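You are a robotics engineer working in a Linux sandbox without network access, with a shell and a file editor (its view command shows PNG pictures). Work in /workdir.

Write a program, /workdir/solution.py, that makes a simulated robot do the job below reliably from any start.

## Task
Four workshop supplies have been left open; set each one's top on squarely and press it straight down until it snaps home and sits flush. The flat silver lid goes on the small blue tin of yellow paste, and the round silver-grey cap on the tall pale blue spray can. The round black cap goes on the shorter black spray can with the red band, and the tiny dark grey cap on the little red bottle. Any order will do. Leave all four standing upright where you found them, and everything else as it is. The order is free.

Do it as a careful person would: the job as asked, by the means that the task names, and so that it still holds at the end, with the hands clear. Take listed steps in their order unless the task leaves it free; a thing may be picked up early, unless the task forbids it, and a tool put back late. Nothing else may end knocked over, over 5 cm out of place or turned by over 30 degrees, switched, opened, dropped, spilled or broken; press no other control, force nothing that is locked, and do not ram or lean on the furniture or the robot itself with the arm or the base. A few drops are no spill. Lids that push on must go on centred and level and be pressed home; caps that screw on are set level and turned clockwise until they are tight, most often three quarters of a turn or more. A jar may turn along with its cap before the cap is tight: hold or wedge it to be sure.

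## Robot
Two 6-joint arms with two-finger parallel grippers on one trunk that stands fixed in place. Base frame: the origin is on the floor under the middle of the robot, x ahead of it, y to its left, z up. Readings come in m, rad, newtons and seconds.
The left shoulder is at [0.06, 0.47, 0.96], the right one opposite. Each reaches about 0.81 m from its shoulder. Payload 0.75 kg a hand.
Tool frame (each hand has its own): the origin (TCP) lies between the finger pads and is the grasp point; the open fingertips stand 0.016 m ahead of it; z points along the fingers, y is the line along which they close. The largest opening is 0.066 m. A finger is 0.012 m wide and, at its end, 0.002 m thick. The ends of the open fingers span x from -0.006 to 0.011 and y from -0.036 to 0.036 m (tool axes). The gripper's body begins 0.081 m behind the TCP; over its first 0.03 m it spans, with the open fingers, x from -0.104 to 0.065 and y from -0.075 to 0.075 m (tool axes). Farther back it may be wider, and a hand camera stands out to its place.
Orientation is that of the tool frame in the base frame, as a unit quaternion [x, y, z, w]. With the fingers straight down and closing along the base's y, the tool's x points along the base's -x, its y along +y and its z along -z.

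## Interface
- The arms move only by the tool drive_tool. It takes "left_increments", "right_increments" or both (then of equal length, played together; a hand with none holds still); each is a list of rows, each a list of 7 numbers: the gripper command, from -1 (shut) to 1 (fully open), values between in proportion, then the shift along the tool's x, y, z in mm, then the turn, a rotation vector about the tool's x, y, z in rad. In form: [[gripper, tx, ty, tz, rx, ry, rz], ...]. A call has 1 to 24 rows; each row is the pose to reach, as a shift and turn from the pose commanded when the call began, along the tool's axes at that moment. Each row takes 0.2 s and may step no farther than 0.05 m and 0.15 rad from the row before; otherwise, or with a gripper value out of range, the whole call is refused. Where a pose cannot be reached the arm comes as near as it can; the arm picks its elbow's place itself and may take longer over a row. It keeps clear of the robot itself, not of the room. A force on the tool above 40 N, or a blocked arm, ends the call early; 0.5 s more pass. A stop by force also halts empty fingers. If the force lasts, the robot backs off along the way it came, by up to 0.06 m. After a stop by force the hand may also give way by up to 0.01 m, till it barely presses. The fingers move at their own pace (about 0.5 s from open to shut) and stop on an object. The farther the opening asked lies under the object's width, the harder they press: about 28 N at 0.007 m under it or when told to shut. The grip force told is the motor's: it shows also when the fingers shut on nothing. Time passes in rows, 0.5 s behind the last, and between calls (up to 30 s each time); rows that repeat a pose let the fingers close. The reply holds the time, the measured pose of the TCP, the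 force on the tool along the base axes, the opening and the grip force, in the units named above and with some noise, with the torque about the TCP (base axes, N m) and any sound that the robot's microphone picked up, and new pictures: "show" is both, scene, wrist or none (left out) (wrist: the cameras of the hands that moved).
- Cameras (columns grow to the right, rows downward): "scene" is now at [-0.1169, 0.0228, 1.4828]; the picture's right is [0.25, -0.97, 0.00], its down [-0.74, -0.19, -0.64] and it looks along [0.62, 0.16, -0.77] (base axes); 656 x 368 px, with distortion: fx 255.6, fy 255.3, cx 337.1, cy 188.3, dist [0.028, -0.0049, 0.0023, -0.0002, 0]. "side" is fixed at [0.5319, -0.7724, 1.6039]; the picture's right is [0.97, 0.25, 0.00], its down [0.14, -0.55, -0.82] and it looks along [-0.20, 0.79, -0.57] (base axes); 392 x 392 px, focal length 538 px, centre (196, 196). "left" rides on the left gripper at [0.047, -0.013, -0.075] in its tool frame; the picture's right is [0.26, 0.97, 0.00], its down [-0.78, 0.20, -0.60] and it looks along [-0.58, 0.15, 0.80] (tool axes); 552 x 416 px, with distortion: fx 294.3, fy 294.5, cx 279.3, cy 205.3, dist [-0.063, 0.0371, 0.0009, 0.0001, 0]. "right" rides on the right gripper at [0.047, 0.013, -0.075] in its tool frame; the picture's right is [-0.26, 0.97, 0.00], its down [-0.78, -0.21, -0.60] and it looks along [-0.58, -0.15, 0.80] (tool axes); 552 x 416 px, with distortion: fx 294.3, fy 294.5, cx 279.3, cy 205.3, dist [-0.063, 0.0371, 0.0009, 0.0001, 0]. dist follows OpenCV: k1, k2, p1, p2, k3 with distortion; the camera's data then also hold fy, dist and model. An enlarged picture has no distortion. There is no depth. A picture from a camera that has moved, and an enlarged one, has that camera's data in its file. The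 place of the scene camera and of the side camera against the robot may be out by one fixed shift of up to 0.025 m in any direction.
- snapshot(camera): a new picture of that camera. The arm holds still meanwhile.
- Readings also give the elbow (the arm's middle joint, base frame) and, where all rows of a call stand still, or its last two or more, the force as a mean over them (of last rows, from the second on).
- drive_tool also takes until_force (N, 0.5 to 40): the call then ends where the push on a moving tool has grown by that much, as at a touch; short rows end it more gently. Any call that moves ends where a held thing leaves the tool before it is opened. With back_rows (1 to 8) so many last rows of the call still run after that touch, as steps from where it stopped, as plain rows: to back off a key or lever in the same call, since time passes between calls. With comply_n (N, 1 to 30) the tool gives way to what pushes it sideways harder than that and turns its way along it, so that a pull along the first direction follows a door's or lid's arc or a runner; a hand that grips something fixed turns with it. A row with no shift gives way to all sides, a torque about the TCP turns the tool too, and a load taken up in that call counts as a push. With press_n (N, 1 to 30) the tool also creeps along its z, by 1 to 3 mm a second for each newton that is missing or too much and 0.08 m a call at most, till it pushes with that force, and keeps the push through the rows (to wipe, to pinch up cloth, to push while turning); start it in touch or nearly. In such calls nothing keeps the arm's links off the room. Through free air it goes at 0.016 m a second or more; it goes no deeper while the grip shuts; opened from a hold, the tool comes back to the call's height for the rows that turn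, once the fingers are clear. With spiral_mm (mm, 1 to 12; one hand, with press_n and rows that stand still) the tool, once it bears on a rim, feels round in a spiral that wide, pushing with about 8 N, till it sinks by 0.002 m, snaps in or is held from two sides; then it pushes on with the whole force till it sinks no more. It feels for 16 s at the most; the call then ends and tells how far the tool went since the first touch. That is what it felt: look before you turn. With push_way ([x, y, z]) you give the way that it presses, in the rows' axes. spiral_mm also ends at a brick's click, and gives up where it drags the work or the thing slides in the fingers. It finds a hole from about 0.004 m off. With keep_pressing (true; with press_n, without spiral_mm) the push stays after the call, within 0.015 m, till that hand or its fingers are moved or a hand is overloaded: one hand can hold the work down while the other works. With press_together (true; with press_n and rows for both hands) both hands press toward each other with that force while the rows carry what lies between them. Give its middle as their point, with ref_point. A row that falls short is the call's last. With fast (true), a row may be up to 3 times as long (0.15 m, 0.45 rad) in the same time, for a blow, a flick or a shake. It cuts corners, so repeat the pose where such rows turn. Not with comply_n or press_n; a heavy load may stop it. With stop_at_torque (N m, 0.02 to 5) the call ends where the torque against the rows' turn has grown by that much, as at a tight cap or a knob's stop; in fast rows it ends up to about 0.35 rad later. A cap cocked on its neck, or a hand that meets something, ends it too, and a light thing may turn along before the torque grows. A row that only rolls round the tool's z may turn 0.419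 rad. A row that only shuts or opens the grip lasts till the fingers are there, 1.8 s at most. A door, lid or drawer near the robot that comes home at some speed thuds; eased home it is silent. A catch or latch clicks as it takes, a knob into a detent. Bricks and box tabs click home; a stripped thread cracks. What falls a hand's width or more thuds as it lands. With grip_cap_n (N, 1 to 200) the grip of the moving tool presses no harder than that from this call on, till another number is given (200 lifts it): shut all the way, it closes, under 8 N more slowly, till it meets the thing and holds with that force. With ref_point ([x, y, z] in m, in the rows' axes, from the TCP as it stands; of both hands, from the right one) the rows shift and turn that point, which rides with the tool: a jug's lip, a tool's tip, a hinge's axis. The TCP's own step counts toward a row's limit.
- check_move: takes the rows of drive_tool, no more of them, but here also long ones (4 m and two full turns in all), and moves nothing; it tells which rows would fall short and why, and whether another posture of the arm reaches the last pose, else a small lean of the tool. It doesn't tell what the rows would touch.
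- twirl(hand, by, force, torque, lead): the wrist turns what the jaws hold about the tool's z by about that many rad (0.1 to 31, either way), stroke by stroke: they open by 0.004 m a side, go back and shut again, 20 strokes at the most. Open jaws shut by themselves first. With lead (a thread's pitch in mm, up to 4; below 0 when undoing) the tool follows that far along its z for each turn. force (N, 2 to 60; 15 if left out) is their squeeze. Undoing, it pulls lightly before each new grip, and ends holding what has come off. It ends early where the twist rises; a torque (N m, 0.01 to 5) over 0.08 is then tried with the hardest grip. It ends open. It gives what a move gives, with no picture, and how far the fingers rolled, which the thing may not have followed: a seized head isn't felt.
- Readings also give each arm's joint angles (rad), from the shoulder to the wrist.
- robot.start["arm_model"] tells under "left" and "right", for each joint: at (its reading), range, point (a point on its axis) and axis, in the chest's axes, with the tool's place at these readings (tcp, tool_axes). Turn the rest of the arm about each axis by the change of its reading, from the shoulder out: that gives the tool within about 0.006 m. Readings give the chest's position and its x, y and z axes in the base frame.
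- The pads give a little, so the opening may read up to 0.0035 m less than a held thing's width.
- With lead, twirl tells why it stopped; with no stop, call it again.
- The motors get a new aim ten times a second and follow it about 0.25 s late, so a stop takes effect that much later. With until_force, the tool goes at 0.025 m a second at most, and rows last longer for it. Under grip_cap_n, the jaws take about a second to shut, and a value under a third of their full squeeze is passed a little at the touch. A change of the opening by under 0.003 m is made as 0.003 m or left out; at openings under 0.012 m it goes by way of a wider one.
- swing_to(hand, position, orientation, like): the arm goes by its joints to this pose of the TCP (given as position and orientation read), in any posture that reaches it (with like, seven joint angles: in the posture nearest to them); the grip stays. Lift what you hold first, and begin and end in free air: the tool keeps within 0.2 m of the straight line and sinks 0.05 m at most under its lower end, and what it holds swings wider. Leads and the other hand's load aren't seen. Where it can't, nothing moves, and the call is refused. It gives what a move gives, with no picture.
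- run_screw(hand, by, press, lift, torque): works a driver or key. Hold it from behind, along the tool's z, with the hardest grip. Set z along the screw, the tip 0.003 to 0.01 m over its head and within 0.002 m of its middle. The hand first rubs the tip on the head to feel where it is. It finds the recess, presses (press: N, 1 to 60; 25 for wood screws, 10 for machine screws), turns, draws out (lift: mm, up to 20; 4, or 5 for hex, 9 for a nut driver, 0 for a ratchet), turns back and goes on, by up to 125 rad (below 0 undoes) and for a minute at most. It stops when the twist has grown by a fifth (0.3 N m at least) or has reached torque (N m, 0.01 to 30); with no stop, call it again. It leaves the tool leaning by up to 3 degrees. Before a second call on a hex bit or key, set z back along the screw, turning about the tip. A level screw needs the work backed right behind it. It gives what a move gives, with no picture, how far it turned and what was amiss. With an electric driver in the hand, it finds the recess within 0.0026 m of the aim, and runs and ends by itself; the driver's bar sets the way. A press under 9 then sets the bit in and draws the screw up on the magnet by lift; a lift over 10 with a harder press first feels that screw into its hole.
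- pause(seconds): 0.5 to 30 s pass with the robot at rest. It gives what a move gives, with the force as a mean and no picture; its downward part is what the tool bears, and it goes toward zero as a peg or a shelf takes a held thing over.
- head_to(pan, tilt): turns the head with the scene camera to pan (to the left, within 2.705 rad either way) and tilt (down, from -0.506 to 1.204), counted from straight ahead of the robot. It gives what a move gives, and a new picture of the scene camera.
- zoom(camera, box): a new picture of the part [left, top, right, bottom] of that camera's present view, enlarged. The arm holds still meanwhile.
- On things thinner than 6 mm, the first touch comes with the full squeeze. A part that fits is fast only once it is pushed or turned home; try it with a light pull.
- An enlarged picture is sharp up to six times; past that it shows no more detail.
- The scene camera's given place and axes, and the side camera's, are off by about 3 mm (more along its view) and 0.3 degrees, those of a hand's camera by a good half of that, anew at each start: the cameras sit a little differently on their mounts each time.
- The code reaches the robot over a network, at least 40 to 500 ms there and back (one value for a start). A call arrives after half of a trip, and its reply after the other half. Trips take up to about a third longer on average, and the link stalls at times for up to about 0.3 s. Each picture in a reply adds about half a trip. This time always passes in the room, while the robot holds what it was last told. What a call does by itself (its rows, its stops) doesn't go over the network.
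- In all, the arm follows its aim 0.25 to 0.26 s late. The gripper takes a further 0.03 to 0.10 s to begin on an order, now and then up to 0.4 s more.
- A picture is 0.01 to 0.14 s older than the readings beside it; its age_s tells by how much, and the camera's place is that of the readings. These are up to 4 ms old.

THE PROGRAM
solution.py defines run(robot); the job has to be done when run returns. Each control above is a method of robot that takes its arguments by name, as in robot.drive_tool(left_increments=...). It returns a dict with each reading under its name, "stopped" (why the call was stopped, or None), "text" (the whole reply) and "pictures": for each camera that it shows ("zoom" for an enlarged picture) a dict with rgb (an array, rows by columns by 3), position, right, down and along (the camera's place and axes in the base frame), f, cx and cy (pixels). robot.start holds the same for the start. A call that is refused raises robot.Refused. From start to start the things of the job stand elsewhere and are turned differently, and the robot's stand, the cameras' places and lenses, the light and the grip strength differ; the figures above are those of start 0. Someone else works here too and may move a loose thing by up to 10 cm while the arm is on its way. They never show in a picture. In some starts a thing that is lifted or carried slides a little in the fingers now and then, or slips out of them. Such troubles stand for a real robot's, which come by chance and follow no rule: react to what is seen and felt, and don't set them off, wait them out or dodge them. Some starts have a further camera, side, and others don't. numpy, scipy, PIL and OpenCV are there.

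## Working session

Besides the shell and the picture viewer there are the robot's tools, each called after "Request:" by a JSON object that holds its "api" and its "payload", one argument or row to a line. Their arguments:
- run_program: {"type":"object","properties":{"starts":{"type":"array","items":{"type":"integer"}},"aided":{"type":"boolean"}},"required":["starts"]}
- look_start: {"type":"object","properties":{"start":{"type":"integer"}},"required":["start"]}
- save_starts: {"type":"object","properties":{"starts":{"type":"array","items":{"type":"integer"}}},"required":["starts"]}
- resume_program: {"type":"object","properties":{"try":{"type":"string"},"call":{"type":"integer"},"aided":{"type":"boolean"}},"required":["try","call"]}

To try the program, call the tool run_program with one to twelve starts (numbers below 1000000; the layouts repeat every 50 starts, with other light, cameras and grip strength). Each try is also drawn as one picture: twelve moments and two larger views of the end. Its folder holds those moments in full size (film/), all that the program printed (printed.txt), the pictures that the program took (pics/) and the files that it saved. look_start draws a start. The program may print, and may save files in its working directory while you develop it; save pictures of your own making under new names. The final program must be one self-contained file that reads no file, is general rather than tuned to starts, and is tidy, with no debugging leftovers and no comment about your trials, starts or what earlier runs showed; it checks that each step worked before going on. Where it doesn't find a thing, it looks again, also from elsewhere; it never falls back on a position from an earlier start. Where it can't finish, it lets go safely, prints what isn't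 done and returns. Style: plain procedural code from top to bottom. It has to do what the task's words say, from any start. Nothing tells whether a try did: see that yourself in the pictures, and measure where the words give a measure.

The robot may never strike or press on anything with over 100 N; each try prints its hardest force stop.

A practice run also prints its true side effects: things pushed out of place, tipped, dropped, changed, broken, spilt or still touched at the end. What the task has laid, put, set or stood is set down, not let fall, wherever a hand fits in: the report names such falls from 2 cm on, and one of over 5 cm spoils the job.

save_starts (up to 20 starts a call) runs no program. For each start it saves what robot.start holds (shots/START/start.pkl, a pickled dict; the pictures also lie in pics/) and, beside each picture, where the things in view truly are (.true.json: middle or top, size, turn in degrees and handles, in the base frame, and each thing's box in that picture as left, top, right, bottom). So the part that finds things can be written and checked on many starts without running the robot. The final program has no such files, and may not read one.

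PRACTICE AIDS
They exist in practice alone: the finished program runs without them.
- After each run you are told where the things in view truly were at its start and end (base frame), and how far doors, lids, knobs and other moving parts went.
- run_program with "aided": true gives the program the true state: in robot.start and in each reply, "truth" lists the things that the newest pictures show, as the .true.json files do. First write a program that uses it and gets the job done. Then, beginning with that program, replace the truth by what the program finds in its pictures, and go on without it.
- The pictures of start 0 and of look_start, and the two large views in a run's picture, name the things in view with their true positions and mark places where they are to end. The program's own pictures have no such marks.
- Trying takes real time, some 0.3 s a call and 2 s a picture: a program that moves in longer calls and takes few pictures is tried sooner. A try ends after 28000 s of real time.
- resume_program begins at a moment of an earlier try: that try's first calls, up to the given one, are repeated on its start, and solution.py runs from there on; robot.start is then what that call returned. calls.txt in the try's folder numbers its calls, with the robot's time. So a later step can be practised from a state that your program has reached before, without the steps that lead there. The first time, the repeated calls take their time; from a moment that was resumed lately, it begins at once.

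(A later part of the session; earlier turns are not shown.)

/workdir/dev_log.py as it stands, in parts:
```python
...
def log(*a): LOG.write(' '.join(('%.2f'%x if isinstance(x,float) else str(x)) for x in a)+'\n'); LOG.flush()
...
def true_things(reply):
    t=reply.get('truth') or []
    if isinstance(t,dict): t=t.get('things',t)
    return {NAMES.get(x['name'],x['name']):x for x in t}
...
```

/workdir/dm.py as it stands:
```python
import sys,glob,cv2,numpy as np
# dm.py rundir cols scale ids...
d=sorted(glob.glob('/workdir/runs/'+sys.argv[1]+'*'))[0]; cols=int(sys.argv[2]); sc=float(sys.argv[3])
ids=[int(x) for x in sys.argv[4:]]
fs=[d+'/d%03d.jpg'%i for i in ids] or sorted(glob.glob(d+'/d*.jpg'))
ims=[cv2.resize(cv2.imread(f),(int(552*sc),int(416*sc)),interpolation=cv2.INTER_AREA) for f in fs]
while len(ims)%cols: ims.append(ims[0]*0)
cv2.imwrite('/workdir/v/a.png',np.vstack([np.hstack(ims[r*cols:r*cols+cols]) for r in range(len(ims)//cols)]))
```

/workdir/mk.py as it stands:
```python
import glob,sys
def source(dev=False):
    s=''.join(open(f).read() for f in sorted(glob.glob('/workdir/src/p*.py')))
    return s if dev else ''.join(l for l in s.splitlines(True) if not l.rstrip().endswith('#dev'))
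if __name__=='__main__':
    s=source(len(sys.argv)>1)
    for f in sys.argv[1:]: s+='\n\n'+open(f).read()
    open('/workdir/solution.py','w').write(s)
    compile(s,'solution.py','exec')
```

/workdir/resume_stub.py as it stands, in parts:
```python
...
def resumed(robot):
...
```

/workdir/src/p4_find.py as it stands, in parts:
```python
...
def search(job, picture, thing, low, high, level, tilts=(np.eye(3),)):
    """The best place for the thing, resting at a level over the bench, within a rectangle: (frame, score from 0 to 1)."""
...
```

```bash
cd /workdir && grep -A42 "== silver cap" runs/025_start125/log.txt | cut -c1-290 | sed 's/ sw \[[^]]*\]//' | grep -v "^ look"; echo; grep -A36 "== black cap" runs/025_start112/log.txt | cut -c1-290 | sed 's/ sw \[[^]]*\]//' | grep -v "^ look"
```

```text
== silver cap set l  0 p 69 r  0 h  15 c 2.9 t 445
 route 0.94 n12 legs2
 off [-1.4 -0.7 -0.5  0.6 -0.2 -0.6] F [ 1.4 -4.1  4.6]
 held 37 0 0.77 0.77 slip [ 0.8 -0.4 -1.6  0.1  0.4  0.1] base REL [-203.6  -55.2    0.2    0.4    0.1    0. ] gap 46.8 silver ca:[450  13 919] t0 y-90.0 blue can:[650  67 988] t0 y-30.0
 held 38 1 0.78 0.78 slip [-0.1  0.  -0.1 -0.1 -0.2 -0. ] base REL [-204.1  -55.5   25.3    0.2    0.5    0. ] gap 46.8 silver ca:[449  13 944] t0 y-90.0 blue can:[650  67 988] t0 y-30.0
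 setting c0.4 h325 r0
 route 3.08 n62 legs4
 held 39 0 0.55 0.84 slip [ 6.1  0.2  0.4 -0.2  1.6  0.7] base 0.00 [0.  0.  0.2 0.  0.  0. ] REL [  0.4   2.6 203.2   0.7  -1.1   0. ] gap 48.1 silver ca:[ 654   68 1122] t2 y-138.0 blue can:[650  67 988] t0 y-30.0
 head | [649.9  69.1 899.8]
 held 40 0 0.57 0.78 slip [ 7.3 -0.  -1.1 -0.   1.1  0.5] base 0.00 [0.  0.  0.2 0.  0.  0. ] REL [ -2.6   1.1 195.2   0.1  -0.7   0. ] gap 47.3 silver ca:[ 652   66 1115] t1 y-141.0 blue can:[650  67 988] t0 y-30.0
 held 41 0 0.81 0.81 slip [ 0.   0.1 -0.1 -0.1 -0.   0.1] base 0.00 [0.  0.  0.2 0.  0.  0. ] REL [ -0.1   0.1 189.6   0.5  -0.1   0. ] gap 47.3 silver ca:[ 655   65 1109] t0 y-142.0 blue can:[650  67 988] t0 y-30.0
 held 42 0 0.80 0.80 slip [ 0.6 -0.2 -1.3  0.   0.6 -0. ] base 0.00 [0.  0.  0.2 0.  0.  0. ] REL [ -1.1   0.7 178.2   1.2  -0.6   0. ] gap 46.7 silver ca:[ 655   65 1098] t0 y-142.0 blue can:[650  67 988] t0 y-30.0
   step [ -1.1   0.7 178.2   1.2  -0.6   0. ] F [-19.6  11.2  -6.2] lead [ 1.   1.6 -0.5  6.1 -6.3 -1.4] gap 46.7
   step [ -0.3   0.7 177.4  -0.2   0.4   0. ] F [ 22.3 -12.1   3.7] lead [ -4.1 -38.1  -3.5  12.3   0.8  -7.2] gap 46.7
   step [  0.    0.3 178.2  -0.6   0.4   0. ] F [ 25.3 -13.8   4.3] lead [ -4.  -37.4   4.6   0.3 -10.8   2. ] gap 46.7
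   step [ -0.1  -0.2 177.2  -0.6   0.4   0. ] F [ 24.7 -13.2   4.3] lead [ -3.9 -37.6   3.9   1.8  -5.7   0.1] gap 46.7
   step [ -0.1  -0.3 177.2  -0.8   0.6   0. ] F [ 24.6 -15.    5.4] lead [ -4.2 -35.4   0.2  10.3   3.3  -8.4] gap 46.7
   step [ -0.8  -0.6 176.9  -1.    0.7   0. ] F [14.4 -8.7  1. ] lead [ -3.9 -32.   -5.8  19.1  11.7 -16.8] gap 46.7
   step [ -0.8  -0.7 176.4   0.2  -0.2   0. ] F [-20.6  13.   -4.3] lead [ -3.5  12.4  -6.8  30.2   5.3 -26.2] gap 46.7
   step [ -0.3  -0.4 176.3   0.5  -0.3   0. ] F [-19.8  12.1  -2.2] lead [-0.1 10.8  2.3  3.3 -3.9  4. ] gap 46.7
   step [  0.5  -0.7 175.9   0.2   0.    0. ] F [ 6.8 -6.4 11. ] lead [ 5.3 10.  11.6 -9.5  6.7 18.3] gap 46.7
   step [  0.6  -0.7 175.8   0.3   0.1   0. ] F [10.9 -8.8 13. ] lead [ 4.8  9.8 11.4  1.9 14.8  8.3] gap 46.7
   step [ -0.   -0.1 175.2   0.8  -0.    0. ] F [ 2.7 -2.7  7.1] lead [ 4.1  9.4 15.3  1.  11.4 11.6] gap 46.8
   step [ -0.5   0.4 171.3   0.9  -0.2   0. ] F [13.9 -9.4 12.9] lead [ 3.9 11.1  4.6  4.8 19.8  5.6] gap 46.8
   step [ -0.4   0.5 171.2   0.9  -0.2   0. ] F [ 3.6 -3.  10.1] lead [ 3.6 11.   7.4  5.7 20.   4.7] gap 46.8
   step [ -1.2   1.1 171.2   1.2  -0.5   0. ] F [-4.1  2.9  5.2] lead [ 3.6 11.2 15.4  2.1  7.2  7.7] gap 46.8
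   step [  0.1  -0.  171.1   0.6  -0.1   0. ] F [11.5 -8.4 12.7] lead [ 2.9 10.6 18.7  6.7  1.5  6.5] gap 46.8
   step [  1.1   0.  170.8   0.2   0.2   0. ] F [ 17.6 -12.5  16. ] lead [ 2.9 10.8 15.5  2.6 15.3 11.1] gap 46.8
   step [  0.6   0.2 170.7   0.5   0.2   0. ] F [10.9 -6.9 11.7] lead [ 2.  11.4 16.5  4.5 24.4  6. ] gap 46.8
   step [ -0.6   0.2 170.6   0.6  -0.1   0. ] F [ 7.1 -4.   9.4] lead [-1.9 13.9 17.5  1.6 20.2  5.7] gap 46.8
   step [ -1.1   0.4 171.1   0.6  -0.1   0. ] F [ 19.7 -10.2  17. ] lead [-1.7 16.3 18.   1.  20.3  6.3] gap 46.8
   step [ -0.3  -0.2 171.    0.2   0.2   0. ] F [13.1 -7.3 15.9] lead [-1.2 16.2 24.3 -7.9  6.2 15.9] gap 46.8
   step [ -0.3  -0.6 171.    0.1   0.4   0. ] F [12.3 -6.6 15.9] lead [-0.9 16.6 27.1 -5.2  5.4 15.2] gap 46.8
   step [ -0.2  -1.3 170.7  -0.1   0.6   0. ] F [16.8 -9.5 17.8] lead [-1.3 17.1 24.5  9.8 15.2  1.5] gap 46.8
   step [  0.2  -0.2 170.7  -0.5  -0.1   0. ] F [12.2 -6.5 13.9] lead [ 0.5 18.1 26.8 -3.2 14.5 16.5] gap 46.8
   step [ -0.7   0.3 170.6  -0.5  -0.    0. ] F [12.3 -7.6 17.2] lead [ 0.7 23.4 19.4 -2.5 21.1 15.3] gap 46.8
   step [ -0.8   0.2 170.6  -0.5  -0.    0. ] F [ 6.9 -4.4 15.4] lead [ 1.  27.6 19.1 -3.4 14.1 16.3] gap 46.8
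   step [ -0.9   0.1 170.6  -0.5  -0.    0. ] F [-2.   1.9 11.7] lead [ 1.3 31.9 18.9 -4.3  6.6 17.2] gap 46.8
   step [  0.5  -0.3 170.4  -0.8   0.1   0. ] F [-4.2  4.  12.1] lead [ 1.  33.  20.2 -5.4  6.  17.9] gap 46.8
   step [  1.2  -0.7 170.4  -1.1   0.3   0. ] F [ 3.7 -1.1 15.4] lead [  1.7  33.5  19.7 -11.8  12.9  24.5] gap 46.8

== black cap set l  0 p 42 r  0 h-125 c 0.1 t 341
 route 0.80 n6 legs2
 off [ 0.1  0.   0.   0.3 -0.3 -0. ] F [-7.3  4.9 -0.4]
 held 26 1 0.79 0.79 slip [ 0.1  0.3 -0.4 -0.3 -0.3  0.4] base REL [-157.7  -77.6    0.3   -0.2    0.6    0. ] gap 44.2 black cap:[400  35 919] t0 y-90.0 black can:[558 114 972] t0 y147.0
 held 27 1 0.79 0.79 slip [ 0.1 -0.1 -0.1  0.1 -0.   0. ] base REL [-157.8  -77.    26.5   -0.8    0.9    0. ] gap 44.2 black cap:[400  36 945] t1 y-90.0 black can:[558 114 972] t0 y147.0
 setting c0.0 h325 r0
 route 2.28 n199 legs3
 held 28 0 0.63 0.66 slip [ 0.2  0.1 -0.2 -0.1  0.1  0. ] base 0.58 [-2.3  0.3 -0.1  0.  -0.   0. ] REL [  2.9  -1.7 175.6  -0.1   0.5   0. ] gap 44.2 black cap:[ 562  111 1094] t1 y0.0 black can:[558 114 972] t0 y147.0
 head | [554.5 112.1 899.9]
 held 29 0 0.67 0.67 slip [-0.2 -0.2  0.1  0.2  0.2 -0. ] base 0.64 [-2.   0.2 -0.  -0.  -0.   0. ] REL [  3.3  -1.6 162.    1.    0.1   0. ] gap 45.1 black cap:[ 563  112 1081] t1 y0.0 black can:[558 114 972] t0 y147.0
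 held 30 0 0.66 0.66 slip [-0.   0.  -0.   0.  -0.  -0.1] base 0.83 [ 0.1 -0.3 -0.   0.   0.   0. ] REL [  0.2   0.7 158.5   0.1  -0.5   0. ] gap 45.1 black cap:[ 559  114 1077] t1 y1.0 black can:[558 114 972] t0 y147.0
 held 31 0 0.69 0.69 slip [ 0.2 -0.1 -0.5 -0.  -0.1 -0. ] base 0.81 [ 0.2  0.  -0.1 -0.  -0.   0. ] REL [ -1.4   1.5 145.6  -0.    0.4   0. ] gap 44.6 black cap:[ 559  114 1064] t0 y0.0 black can:[558 114 972] t0 y147.0
   step [ -0.1  -0.9 143.7   0.8   0.3   0. ] F [-8.6  6.  -2.4] lead [-4.3  6.7 -5.9 12.2 -6.8 -6.3] gap 44.6
   step [  0.6  -0.9 141.7   0.7   0.3   0. ] F [ 8.5 -6.1 10.9] lead [-4.   5.7  2.   8.7  0.7 -4.5] gap 44.6
   step [ -1.    0.6 142.3   0.5   0.3   0. ] F [ 19.  -15.1   6.7] lead [ -3.9 -33.5   8.1   7.2 -10.8  -4.4] gap 44.6
   step [ -0.7   0.2 141.9   0.2   0.5   0. ] F [ 19.4 -14.1   7.5] lead [ -3.8 -30.1   6.2   7.3 -12.   -4.8] gap 44.6
   step [  0.1  -0.6 142.1  -0.1   0.9   0. ] F [ 18.3 -14.3   7.3] lead [ -4.1 -29.1   8.9   9.3 -12.9  -4.3] gap 44.6
   step [  0.1  -0.5 142.1  -0.3   1.    0. ] F [ 17.5 -13.1   8.4] lead [ -3.7 -25.7   4.8   7.5  -4.8  -3.7] gap 44.6
   step [ -0.2  -0.2 142.   -0.5   1.1   0. ] F [ 18.1 -13.4   7.6] lead [ -4.5 -21.6   1.6  10.1  -2.4  -6. ] gap 44.6
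   step [ -0.3  -0.2 142.1  -0.5   1.1   0. ] F [14.4 -9.9  6.6] lead [ -4.4 -21.3   7.9  10.  -11.9  -5.9] gap 44.6
   step [  0.2  -0.7 141.6  -0.1   0.9   0. ] F [-14.6   9.5  -0.9] lead [ -3.8  24.3 -11.7   8.    8.3  -1.4] gap 44.6
   step [  0.5  -0.7 141.5  -0.2   0.7   0. ] F [-11.4   8.3   1.8] lead [-4.7 24.7 -9.3 11.6  9.3 -4. ] gap 44.6
   step [ -0.1  -0.1 141.3   0.    0.3   0. ] F [-14.4  12.   -1. ] lead [-4.1 23.8 -2.8  9.4  1.8 -4.1] gap 44.6
   step [  0.1  -0.2 141.3  -0.1   0.3   0. ] F [-10.9   8.6   2.8] lead [-3.2 26.8 -4.6  5.7  4.9 -2.5] gap 44.6
   step [  0.4  -0.4 141.3  -0.1   0.3   0. ] F [-7.   6.4  7.3] lead [-3.2 27.7 -2.3  5.7  4.1 -2.6] gap 44.6
   step [  0.   -0.3 141.2   0.    0.2   0. ] F [-15.   10.1   1.1] lead [-3.2 29.  -1.1  6.1  4.3 -2. ] gap 44.6
   step [  0.   -0.4 141.2   0.1   0.3   0. ] F [-8.5  6.3  7.3] lead [-4.1 30.   1.6 10.1  1.8 -4.4] gap 44.6
   step [  0.3  -0.6 141.1   0.1   0.3   0. ] F [-13.7   8.7   3.3] lead [-3.5 31.9  0.2  7.8  7.7 -0.9] gap 44.6
   step [  0.3  -0.7 140.9   0.3   0.2   0. ] F [-13.2  11.1   3.1] lead [-4.2 29.7  7.3 10.7  4.1 -4.1] gap 44.6
   EVENT 493.30 snap None
   step [  0.4  -0.3 140.2   0.3  -0.    0. ] F [ 4.8 -3.9 15.9] lead [-3.7 29.1  8.9  7.3  6.2 -4.5] gap 44.6
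 end 32 True black cap:[ 552  104 1058] t0 y-3.0 black can:[552 104 972] t0 y146.0
FOUND 33 blaap:0.25 ^:0.74 ^:0.74 | lidid:0.65 ^:0.82 ^:0.82 | tinap:0.55 ^:0.84 ^:0.84 | bluan:0.70 :0.70 | silap:0.82 :0.82 |
== silver cap set r  0 p 45 r  0 h -40 c 0.2 t 512
```

```bash
cd /workdir && python dm.py 025_start114 4 0.7 28 29 30 31 && cp v/a.png v/b.png && python dm.py 025_start125 4 0.7 39 40 41 42 && cp v/a.png v/c.png && python dm.py 025_start112 4 0.7 28 30 31 32 && python -c "
import cv2,numpy as np
cv2.imwrite('v/a.png',np.vstack([cv2.imread('v/%s.png'%k) for k in 'bca']))"
```

```text
(no output)
```

View /workdir/v/a.png

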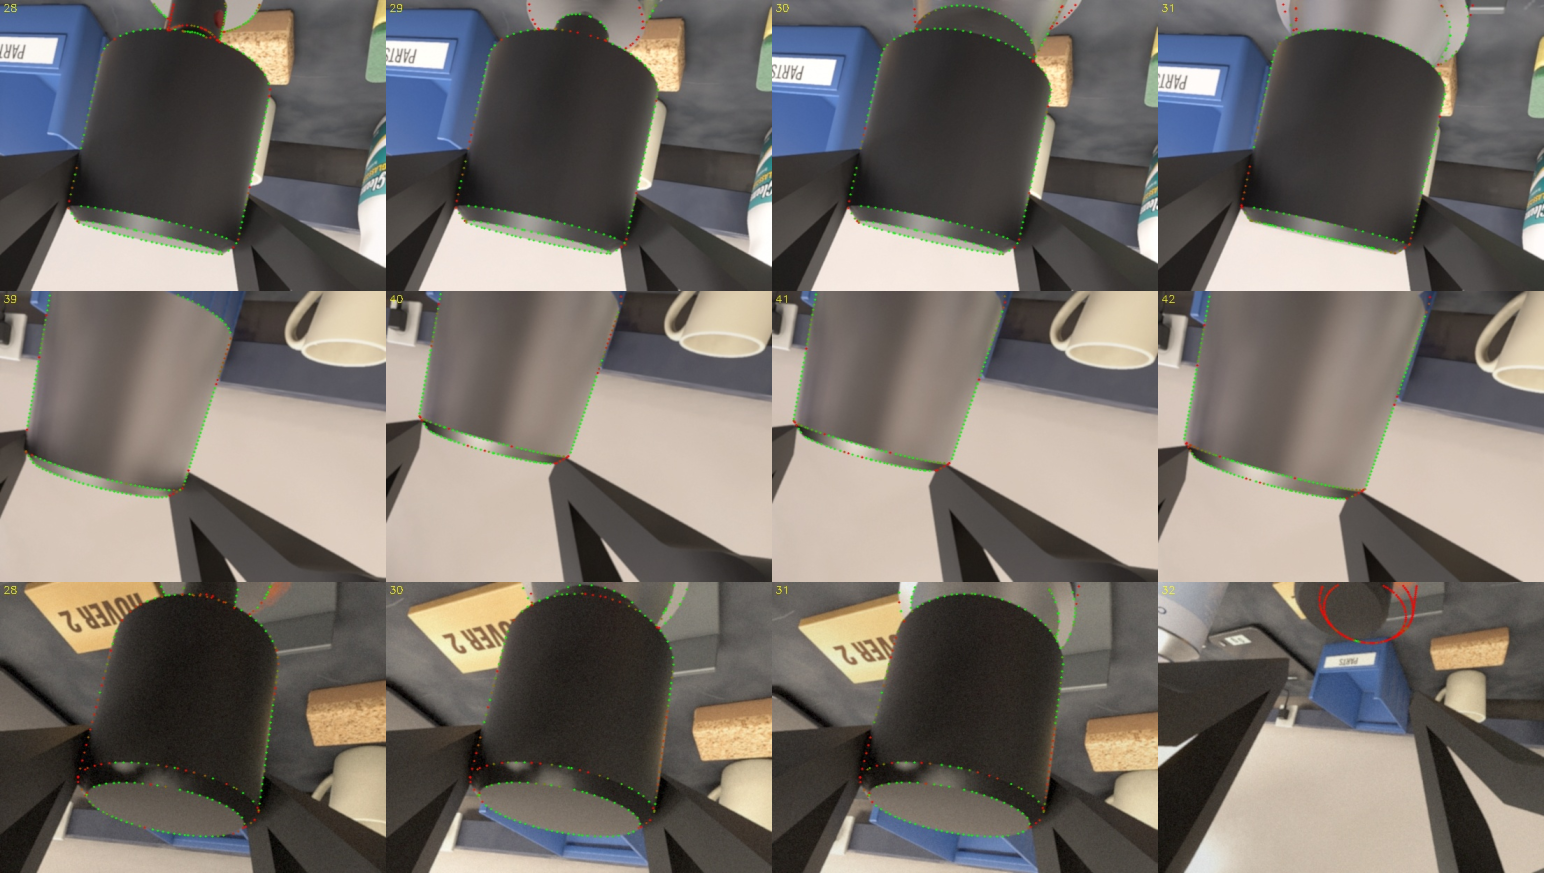

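```bash
cd /workdir && cat > t43.py <<'E'
import glob,re,sys,numpy as np
np.set_printoptions(precision=1,suppress=True,linewidth=200)
rows=[]
for d in sorted(sum([glob.glob('runs/'+a+'*') for a in sys.argv[1:]],[])):
    cur=None
    for l in open(d+'/log.txt'):
        if l.startswith('=='):
            cur=None
            if ('black' in l or 'silver' in l) and ' set ' in l: cur=[int(re.search(r' p *(-?\d+)',l).group(1)),d[5:8]+'_'+d.split('start')[1],l.split()[1][:3],[],0,0]; rows.append(cur)
        if cur and l.startswith(' held'):
            m=re.search(r'held (\d+) (\d).* base (\d\.\d+) .*REL \[([^\]]*)\].*ca[p]?:\[([^\]]*)\].*can:\[([^\]]*)\]',l)
            if m:
                rel,c,b=(np.array(m.group(k).split(),float) for k in (4,5,6))
                e=np.r_[c[:2]-b[:2],c[2]-919]-rel[:3]; cur[3].append('%s/%s %s'%(m.group(2),m.group(3)[1:],e.round().astype(int)))
        if cur and l.startswith('   step'): cur[4]+=1
for r in sorted(rows): 
    if r[3]: print('p%2d %-7s %s n%2d'%(r[0],r[1],r[2],r[4]),r[3][0].ljust(18),r[3][min(3,len(r[3])-1)])
E
python t43.py 021 025 018 | awk '{printf "%-62s%s", $0, (NR%2?" | ":"\n")}'
```

```text
p27 025_121 bla n14 1/.84 [ 2 -1  0]   1/.82 [ 2 -1 -1]        | p30 018_65  bla n14 1/.73 [ 2  0 -1]   1/.81 [2 0 0]          
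p30 018_9   sil n 9 1/.68 [ 2  1 -1]   1/.80 [ 1  0 -1]        | p30 021_65  bla n15 1/.76 [ 1 -1 -1]   1/.77 [ 1 -1 -1]       
p30 021_9   sil n15 1/.71 [ 1  0 -1]   1/.77 [1 0 0]           | p30 025_116 bla n 7 1/.77 [ 2 -1  0]   1/.77 [2 0 0]          
p33 018_5   bla n20 1/.74 [ 2 -1  0]   1/.82 [ 1 -1  0]        | p33 018_73  sil n14 1/.65 [1 0 0]      1/.75 [2 2 0]          
p33 021_5   bla n13 1/.74 [ 1 -1  0]   1/.84 [ 1 -1 -1]        | p33 025_126 bla n17 1/.72 [ 1 -1  0]   1/.87 [ 1 -1 -1]       
p36 018_9   bla n15 1/.69 [ 2 -1 -1]   1/.81 [ 1 -2 -1]        | p36 021_9   bla n14 1/.68 [2 0 0]      1/.86 [ 1 -1 -1]       
p36 025_121 sil n16 1/.67 [ 2 -2  0]   1/.74 [ 1 -1 -1]        | p39 025_125 bla n20 1/.77 [ 1  0 -1]   1/.82 [ 2 -1 -1]       
p39 025_127 bla n11 0/.65 [1 0 0]      1/.77 [ 3 -1 -1]        | p39 025_128 bla n15 1/.78 [1 0 0]      1/.84 [ 1 -2 -1]       
p39 025_129 bla n10 1/.72 [ 1 -2  0]   1/.84 [ 1 -2 -1]        | p42 018_22  bla n19 1/.78 [ 2 -1  0]   1/.77 [ 1 -1 -1]       
p42 018_61  bla n22 1/.82 [ 2 -1  0]   1/.80 [ 2 -1 -1]        | p42 021_72  bla n17 1/.80 [ 1 -1  0]   1/.81 [ 2 -1  0]       
p42 025_112 bla n18 0/.58 [ 1 -1 -1]   0/.81 [ 2 -2 -1]        | p42 025_118 bla n10 0/.80 [ 2  0 -1]   0/.84 [ 2 -1 -1]       
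p45 018_5   sil n15 1/.56 [0 0 0]      1/.62 [1 1 0]           | p45 021_5   sil n17 1/.44 [0 1 0]      1/.63 [1 1 0]          
p45 025_112 sil n17 1/.62 [ 1  1 -1]   1/.56 [ 1  1 -1]        | p45 025_119 bla n21 0/.67 [ 0 -1  1]   0/.72 [ 1 -1 -1]       
p45 025_129 sil n20 1/.47 [0 0 0]      1/.75 [1 1 0]           | p48 018_17  bla n24 0/.72 [ 1 -1  0]   0/.72 [1 0 0]          
p48 025_113 bla n22 0/.79 [ 1 -1  0]   1/.79 [ 1 -1  0]        | p51 018_73  bla n19 0/.49 [0 0 1]      0/.82 [1 0 0]          
p51 021_54  bla n13 1/.61 [ 1 -1  1]   1/.74 [ 2 -1  0]        | p51 025_126 sil n16 1/.54 [1 0 0]      1/.60 [ 3  1 -1]       
p54 021_4   bla n14 0/.59 [ 1 -1  0]   0/.72 [ 2 -2  0]        | p54 025_114 bla n30 0/.53 [ 6 -2 -3]   0/.54 [ 8 -1 -3]       
p54 025_116 sil n20 0/.58 [ 1 -1 -1]   0/.51 [ 2 -2  0]        | p57 018_20  bla n17 0/.57 [ 2 -1  0]   0/.76 [ 1 -1  0]       
p57 021_4   sil n22 0/.42 [1 1 1]      0/.00 [1 2 0]           | p57 021_54  sil n18 0/.49 [0 0 0]      0/.44 [1 1 1]          
p57 025_113 sil n13 0/.52 [0 0 0]      0/.47 [2 1 0]           | p57 025_119 sil n17 0/.55 [1 0 0]      0/.44 [3 2 0]          
p57 025_127 sil n16 0/.69 [ 1  0 -1]   0/.00 [ 3 -1 -1]        | p60 018_17  sil n22 0/.51 [0 0 0]      0/.38 [ 1  1 -1]       
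p60 018_22  sil n19 0/.40 [1 1 0]      0/.00 [ 1  0 -1]        | p60 018_61  sil n17 0/.77 [ 1 -1 -1]   0/.00 [0 0 0]          
p60 018_65  sil n16 0/.89 [ 0  0 -1]   0/.00 [ 1 -1 -1]        | p60 021_65  sil n20 0/.41 [ 3 -1  0]   0/.69 [ 1 -1 -1]       
p60 021_72  sil n15 0/.57 [0 0 0]      0/.58 [1 1 0]           | p60 025_118 sil n19 0/.61 [ 2 -1  0]   0/.41 [ 5 -3 -1]       
p60 025_128 sil n10 0/.60 [ 2  1 -1]   0/.58 [ 4  1 -1]        | p69 018_20  sil n18 0/.00 [2 1 0]      0/.00 [2 0 0]          
p69 025_125 sil n33 0/.00 [ 4 -2  0]   0/.00 [ 6 -3  1]        | 
```

```bash
cd /workdir && sed -n '98,150p' runs/025_start114/log.txt | cut -c1-270 | sed 's/ sw \[[^]]*\]//' | grep -v "^FOUND" | awk 'NR<9 || !/^   step/' | head -22; grep -B4 -A2 "tin does not show" runs/025_start113/log.txt | cut -c1-280| sed 's/ sw \[[^]]*\]//'; python dm.py 025_start113 3 0.8 6 7 8
```

```text
   step [ -0.7   0.3 141.2   0.1  -0.5   0. ] F [ 1.8 -1.9 22.1] lead [-1.1 56.5 32.4 11.7 16.7  7.8] gap 44.8
   step [ -1.1   0.3 136.6   0.7  -0.4   0. ] F [ 5.5 -2.8 23.8] lead [-1.1 54.9 28.5 11.7 16.2  0.8] gap 44.5
   step [  0.4  -0.9 136.3   0.2  -0.2   0. ] F [ 6.3 -3.4 24.4] lead [ 1.  52.4 35.7  5.2  6.7  7.2] gap 44.5
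   step [  1.1  -1.1 136.   -0.   -0.    0. ] F [14.7 -8.  27.8] lead [ 1.6 52.1 35.8  6.7 15.3  7.3] gap 44.5
   step [  0.9  -0.6 135.7  -0.   -0.1   0. ] F [13.2 -6.2 25.5] lead [ 2.6 53.4 33.   2.9 32.2  9.7] gap 44.5
   step [ -0.4  -0.2 135.8   0.3  -0.1   0. ] F [ 6.9 -4.4 22.8] lead [ 3.2 55.9 32.   0.7 34.7 15. ] gap 44.5
   step [ -0.5  -0.1 135.8   0.4  -0.2   0. ] F [ 6.4 -3.5 22.8] lead [ 3.7 58.  33.2  2.  31.9 14. ] gap 44.5
TROUBLE row 1 steps farther than a row can; nothing moved 398.70 [0.0445, 0.0557]
 held 33 0 0.14 0.84 slip [ 2.  -0.5 -9.9  0.3 19.4 -1. ] base REL [ -8.8   6.  140.1  21.3  -9.7   0. ] gap 44.5 black cap:[ 655  163 1054] t24 y10.0 black can:[647 166 973] t2 y-152.0
 setting c0.3 h10 r0
 route 3.04 n88 legs2
 held 34 0 0.87 0.87 slip [-0.   0.1 -0.3 -0.1  1.   0.1] base 0.00 [ 0.  0. -0. -0. -0.  0.] REL [ -0.6   0.4 180.1   0.2   0.3   0. ] gap 44.5 black cap:[ 657  164 1097] t0 y43.0 black can:[649 163 972] t0 y-138.0
 head !| [654.2 167.7 900. ]
TROUBLE the black can does not show 421.30 [0.0445, 0.0557]
 held 36 0 0.88 0.88 slip [-0.  -0.  -0.1 -0.  -0.   0. ] base REL [ -2.2   0.3 191.4  -0.1   0.8   0. ] gap 44.5 black cap:[ 656  164 1108] t1 y43.0 black can:[649 163 972] t0 y-138.0
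TROUBLE there is no room to set the black cap down 437.60 [0.0445, 0.0557]
 held 38 0 0.88 0.88 slip [ 0.   0.  -0.  -0.1  0.   0. ] base REL [  0.6  -0.5 199.   -0.1   0.9   0. ] gap 44.5 black cap:[ 655  165 1116] t1 y43.0 black can:[649 163 972] t0 y-138.0
TROUBLE there is no room to set the black cap down 451.30 [0.0445, 0.0557]
 held 40 0 0.89 0.89 slip [-0.   0.   0.  -0.1 -0.   0. ] base REL [  0.4  -0.6 208.3  -0.4   1.2   0. ] gap 44.5 black cap:[ 655  165 1125] t1 y43.0 black can:[649 163 972] t0 y-138.0
TROUBLE there is no room to set the black cap down 465.30 [0.0445, 0.0557]
 held 42 0 0.88 0.88 slip [ 0.  0. -0. -0.  0. -0.] base REL [  2.8  -3.2 195.7   0.6   0.1   0. ] gap 44.5 black cap:[ 658  161 1113] t1 y43.0 black can:[649 163 972] t0 y-138.0
TROUBLE there is no room to set the black cap down 478.90 [0.0445, 0.0557]
 setting c0.0 h262 r0
 route 0.51 n6 legs2
 held 7 1 0.94 0.94 slip [ 0.   0.  -0.1 -0.   0.1 -0. ] base 0.61 [-0.9  0.6  0.  -0.  -0.  -1.9] REL [ 0.4  0.5 39.6 -0.2 -0.4  2.1] gap 40.9 lid:[ 447 -273  942] t0 y-98.0 tin:[ 447 -274  908] t0 y82.0
 head !| [ 445.2 -275.2  900. ]
TROUBLE the tin does not show 125.10 [0.0659, 0.0409]
FOUND 8 bluan:0.64 :0.64 | blaan:0.61 :0.61 | tinin:0.55 :0.00 !| botle:0.69 :0.69 | silap:0.78 :0.78 | blaap:0.84 :0.84 | tinap:0.89 :0.89 |
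 held 9 1 0.94 0.94 slip [ 0.1  0.  -0.1 -0.   0.  -0.1] base REL [ 0.   0.1 48.2 -0.2 -0.6  1.9] gap 40.9 lid:[ 446 -274  950] t0 y-98.0 tin:[ 447 -274  908] t0 y82.0
```

View /workdir/v/a.png

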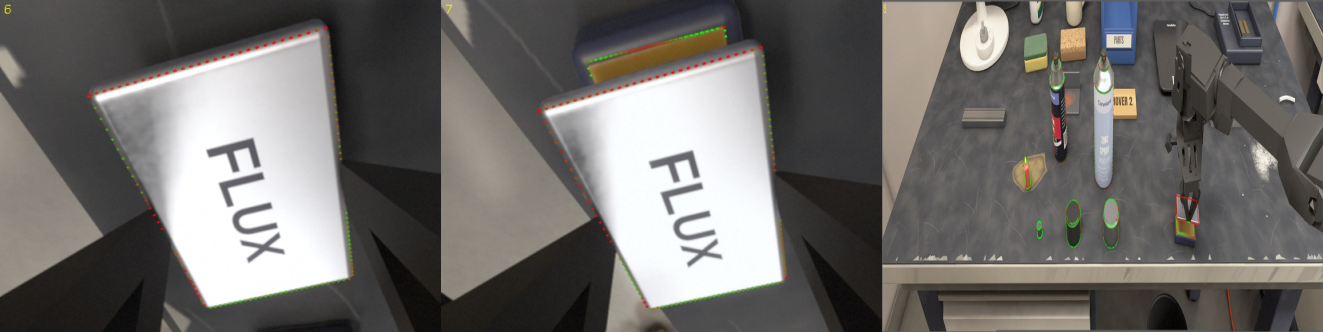

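```bash
cd /workdir && awk '$2>486 && $2<505' runs/025_start112/calls.txt; cat > probe5.py <<'E'
def run(robot):
    job = resumed(robot)
    r = robot.snapshot(camera="left"); job.reply = dict(job.reply, truth=r.get("truth"))
    t = true_things(r)
    print({k: (v['centre'], v['tilt'], v['yaw']) for k, v in t.items() if 'black' in k})
    r = robot.snapshot(camera="scene"); t = true_things(r)
    print({k: (v['centre'], v['tilt'], v['yaw']) for k, v in t.items() if 'black' in k})
    print(robot.start['left_position'], robot.start['left_finger_gap'])
E
python mk.py dev_log.py resume_stub.py probe5.py
```

```text
301 486.1 s drive_tool
302 487.3 s drive_tool
303 488.5 s drive_tool
304 489.7 s drive_tool
305 490.9 s drive_tool
306 492.1 s drive_tool
307 493.3 s drive_tool
308 494.5 s drive_tool
309 497.1 s drive_tool
310 499.9 s drive_tool
311 500.9 s drive_tool
```

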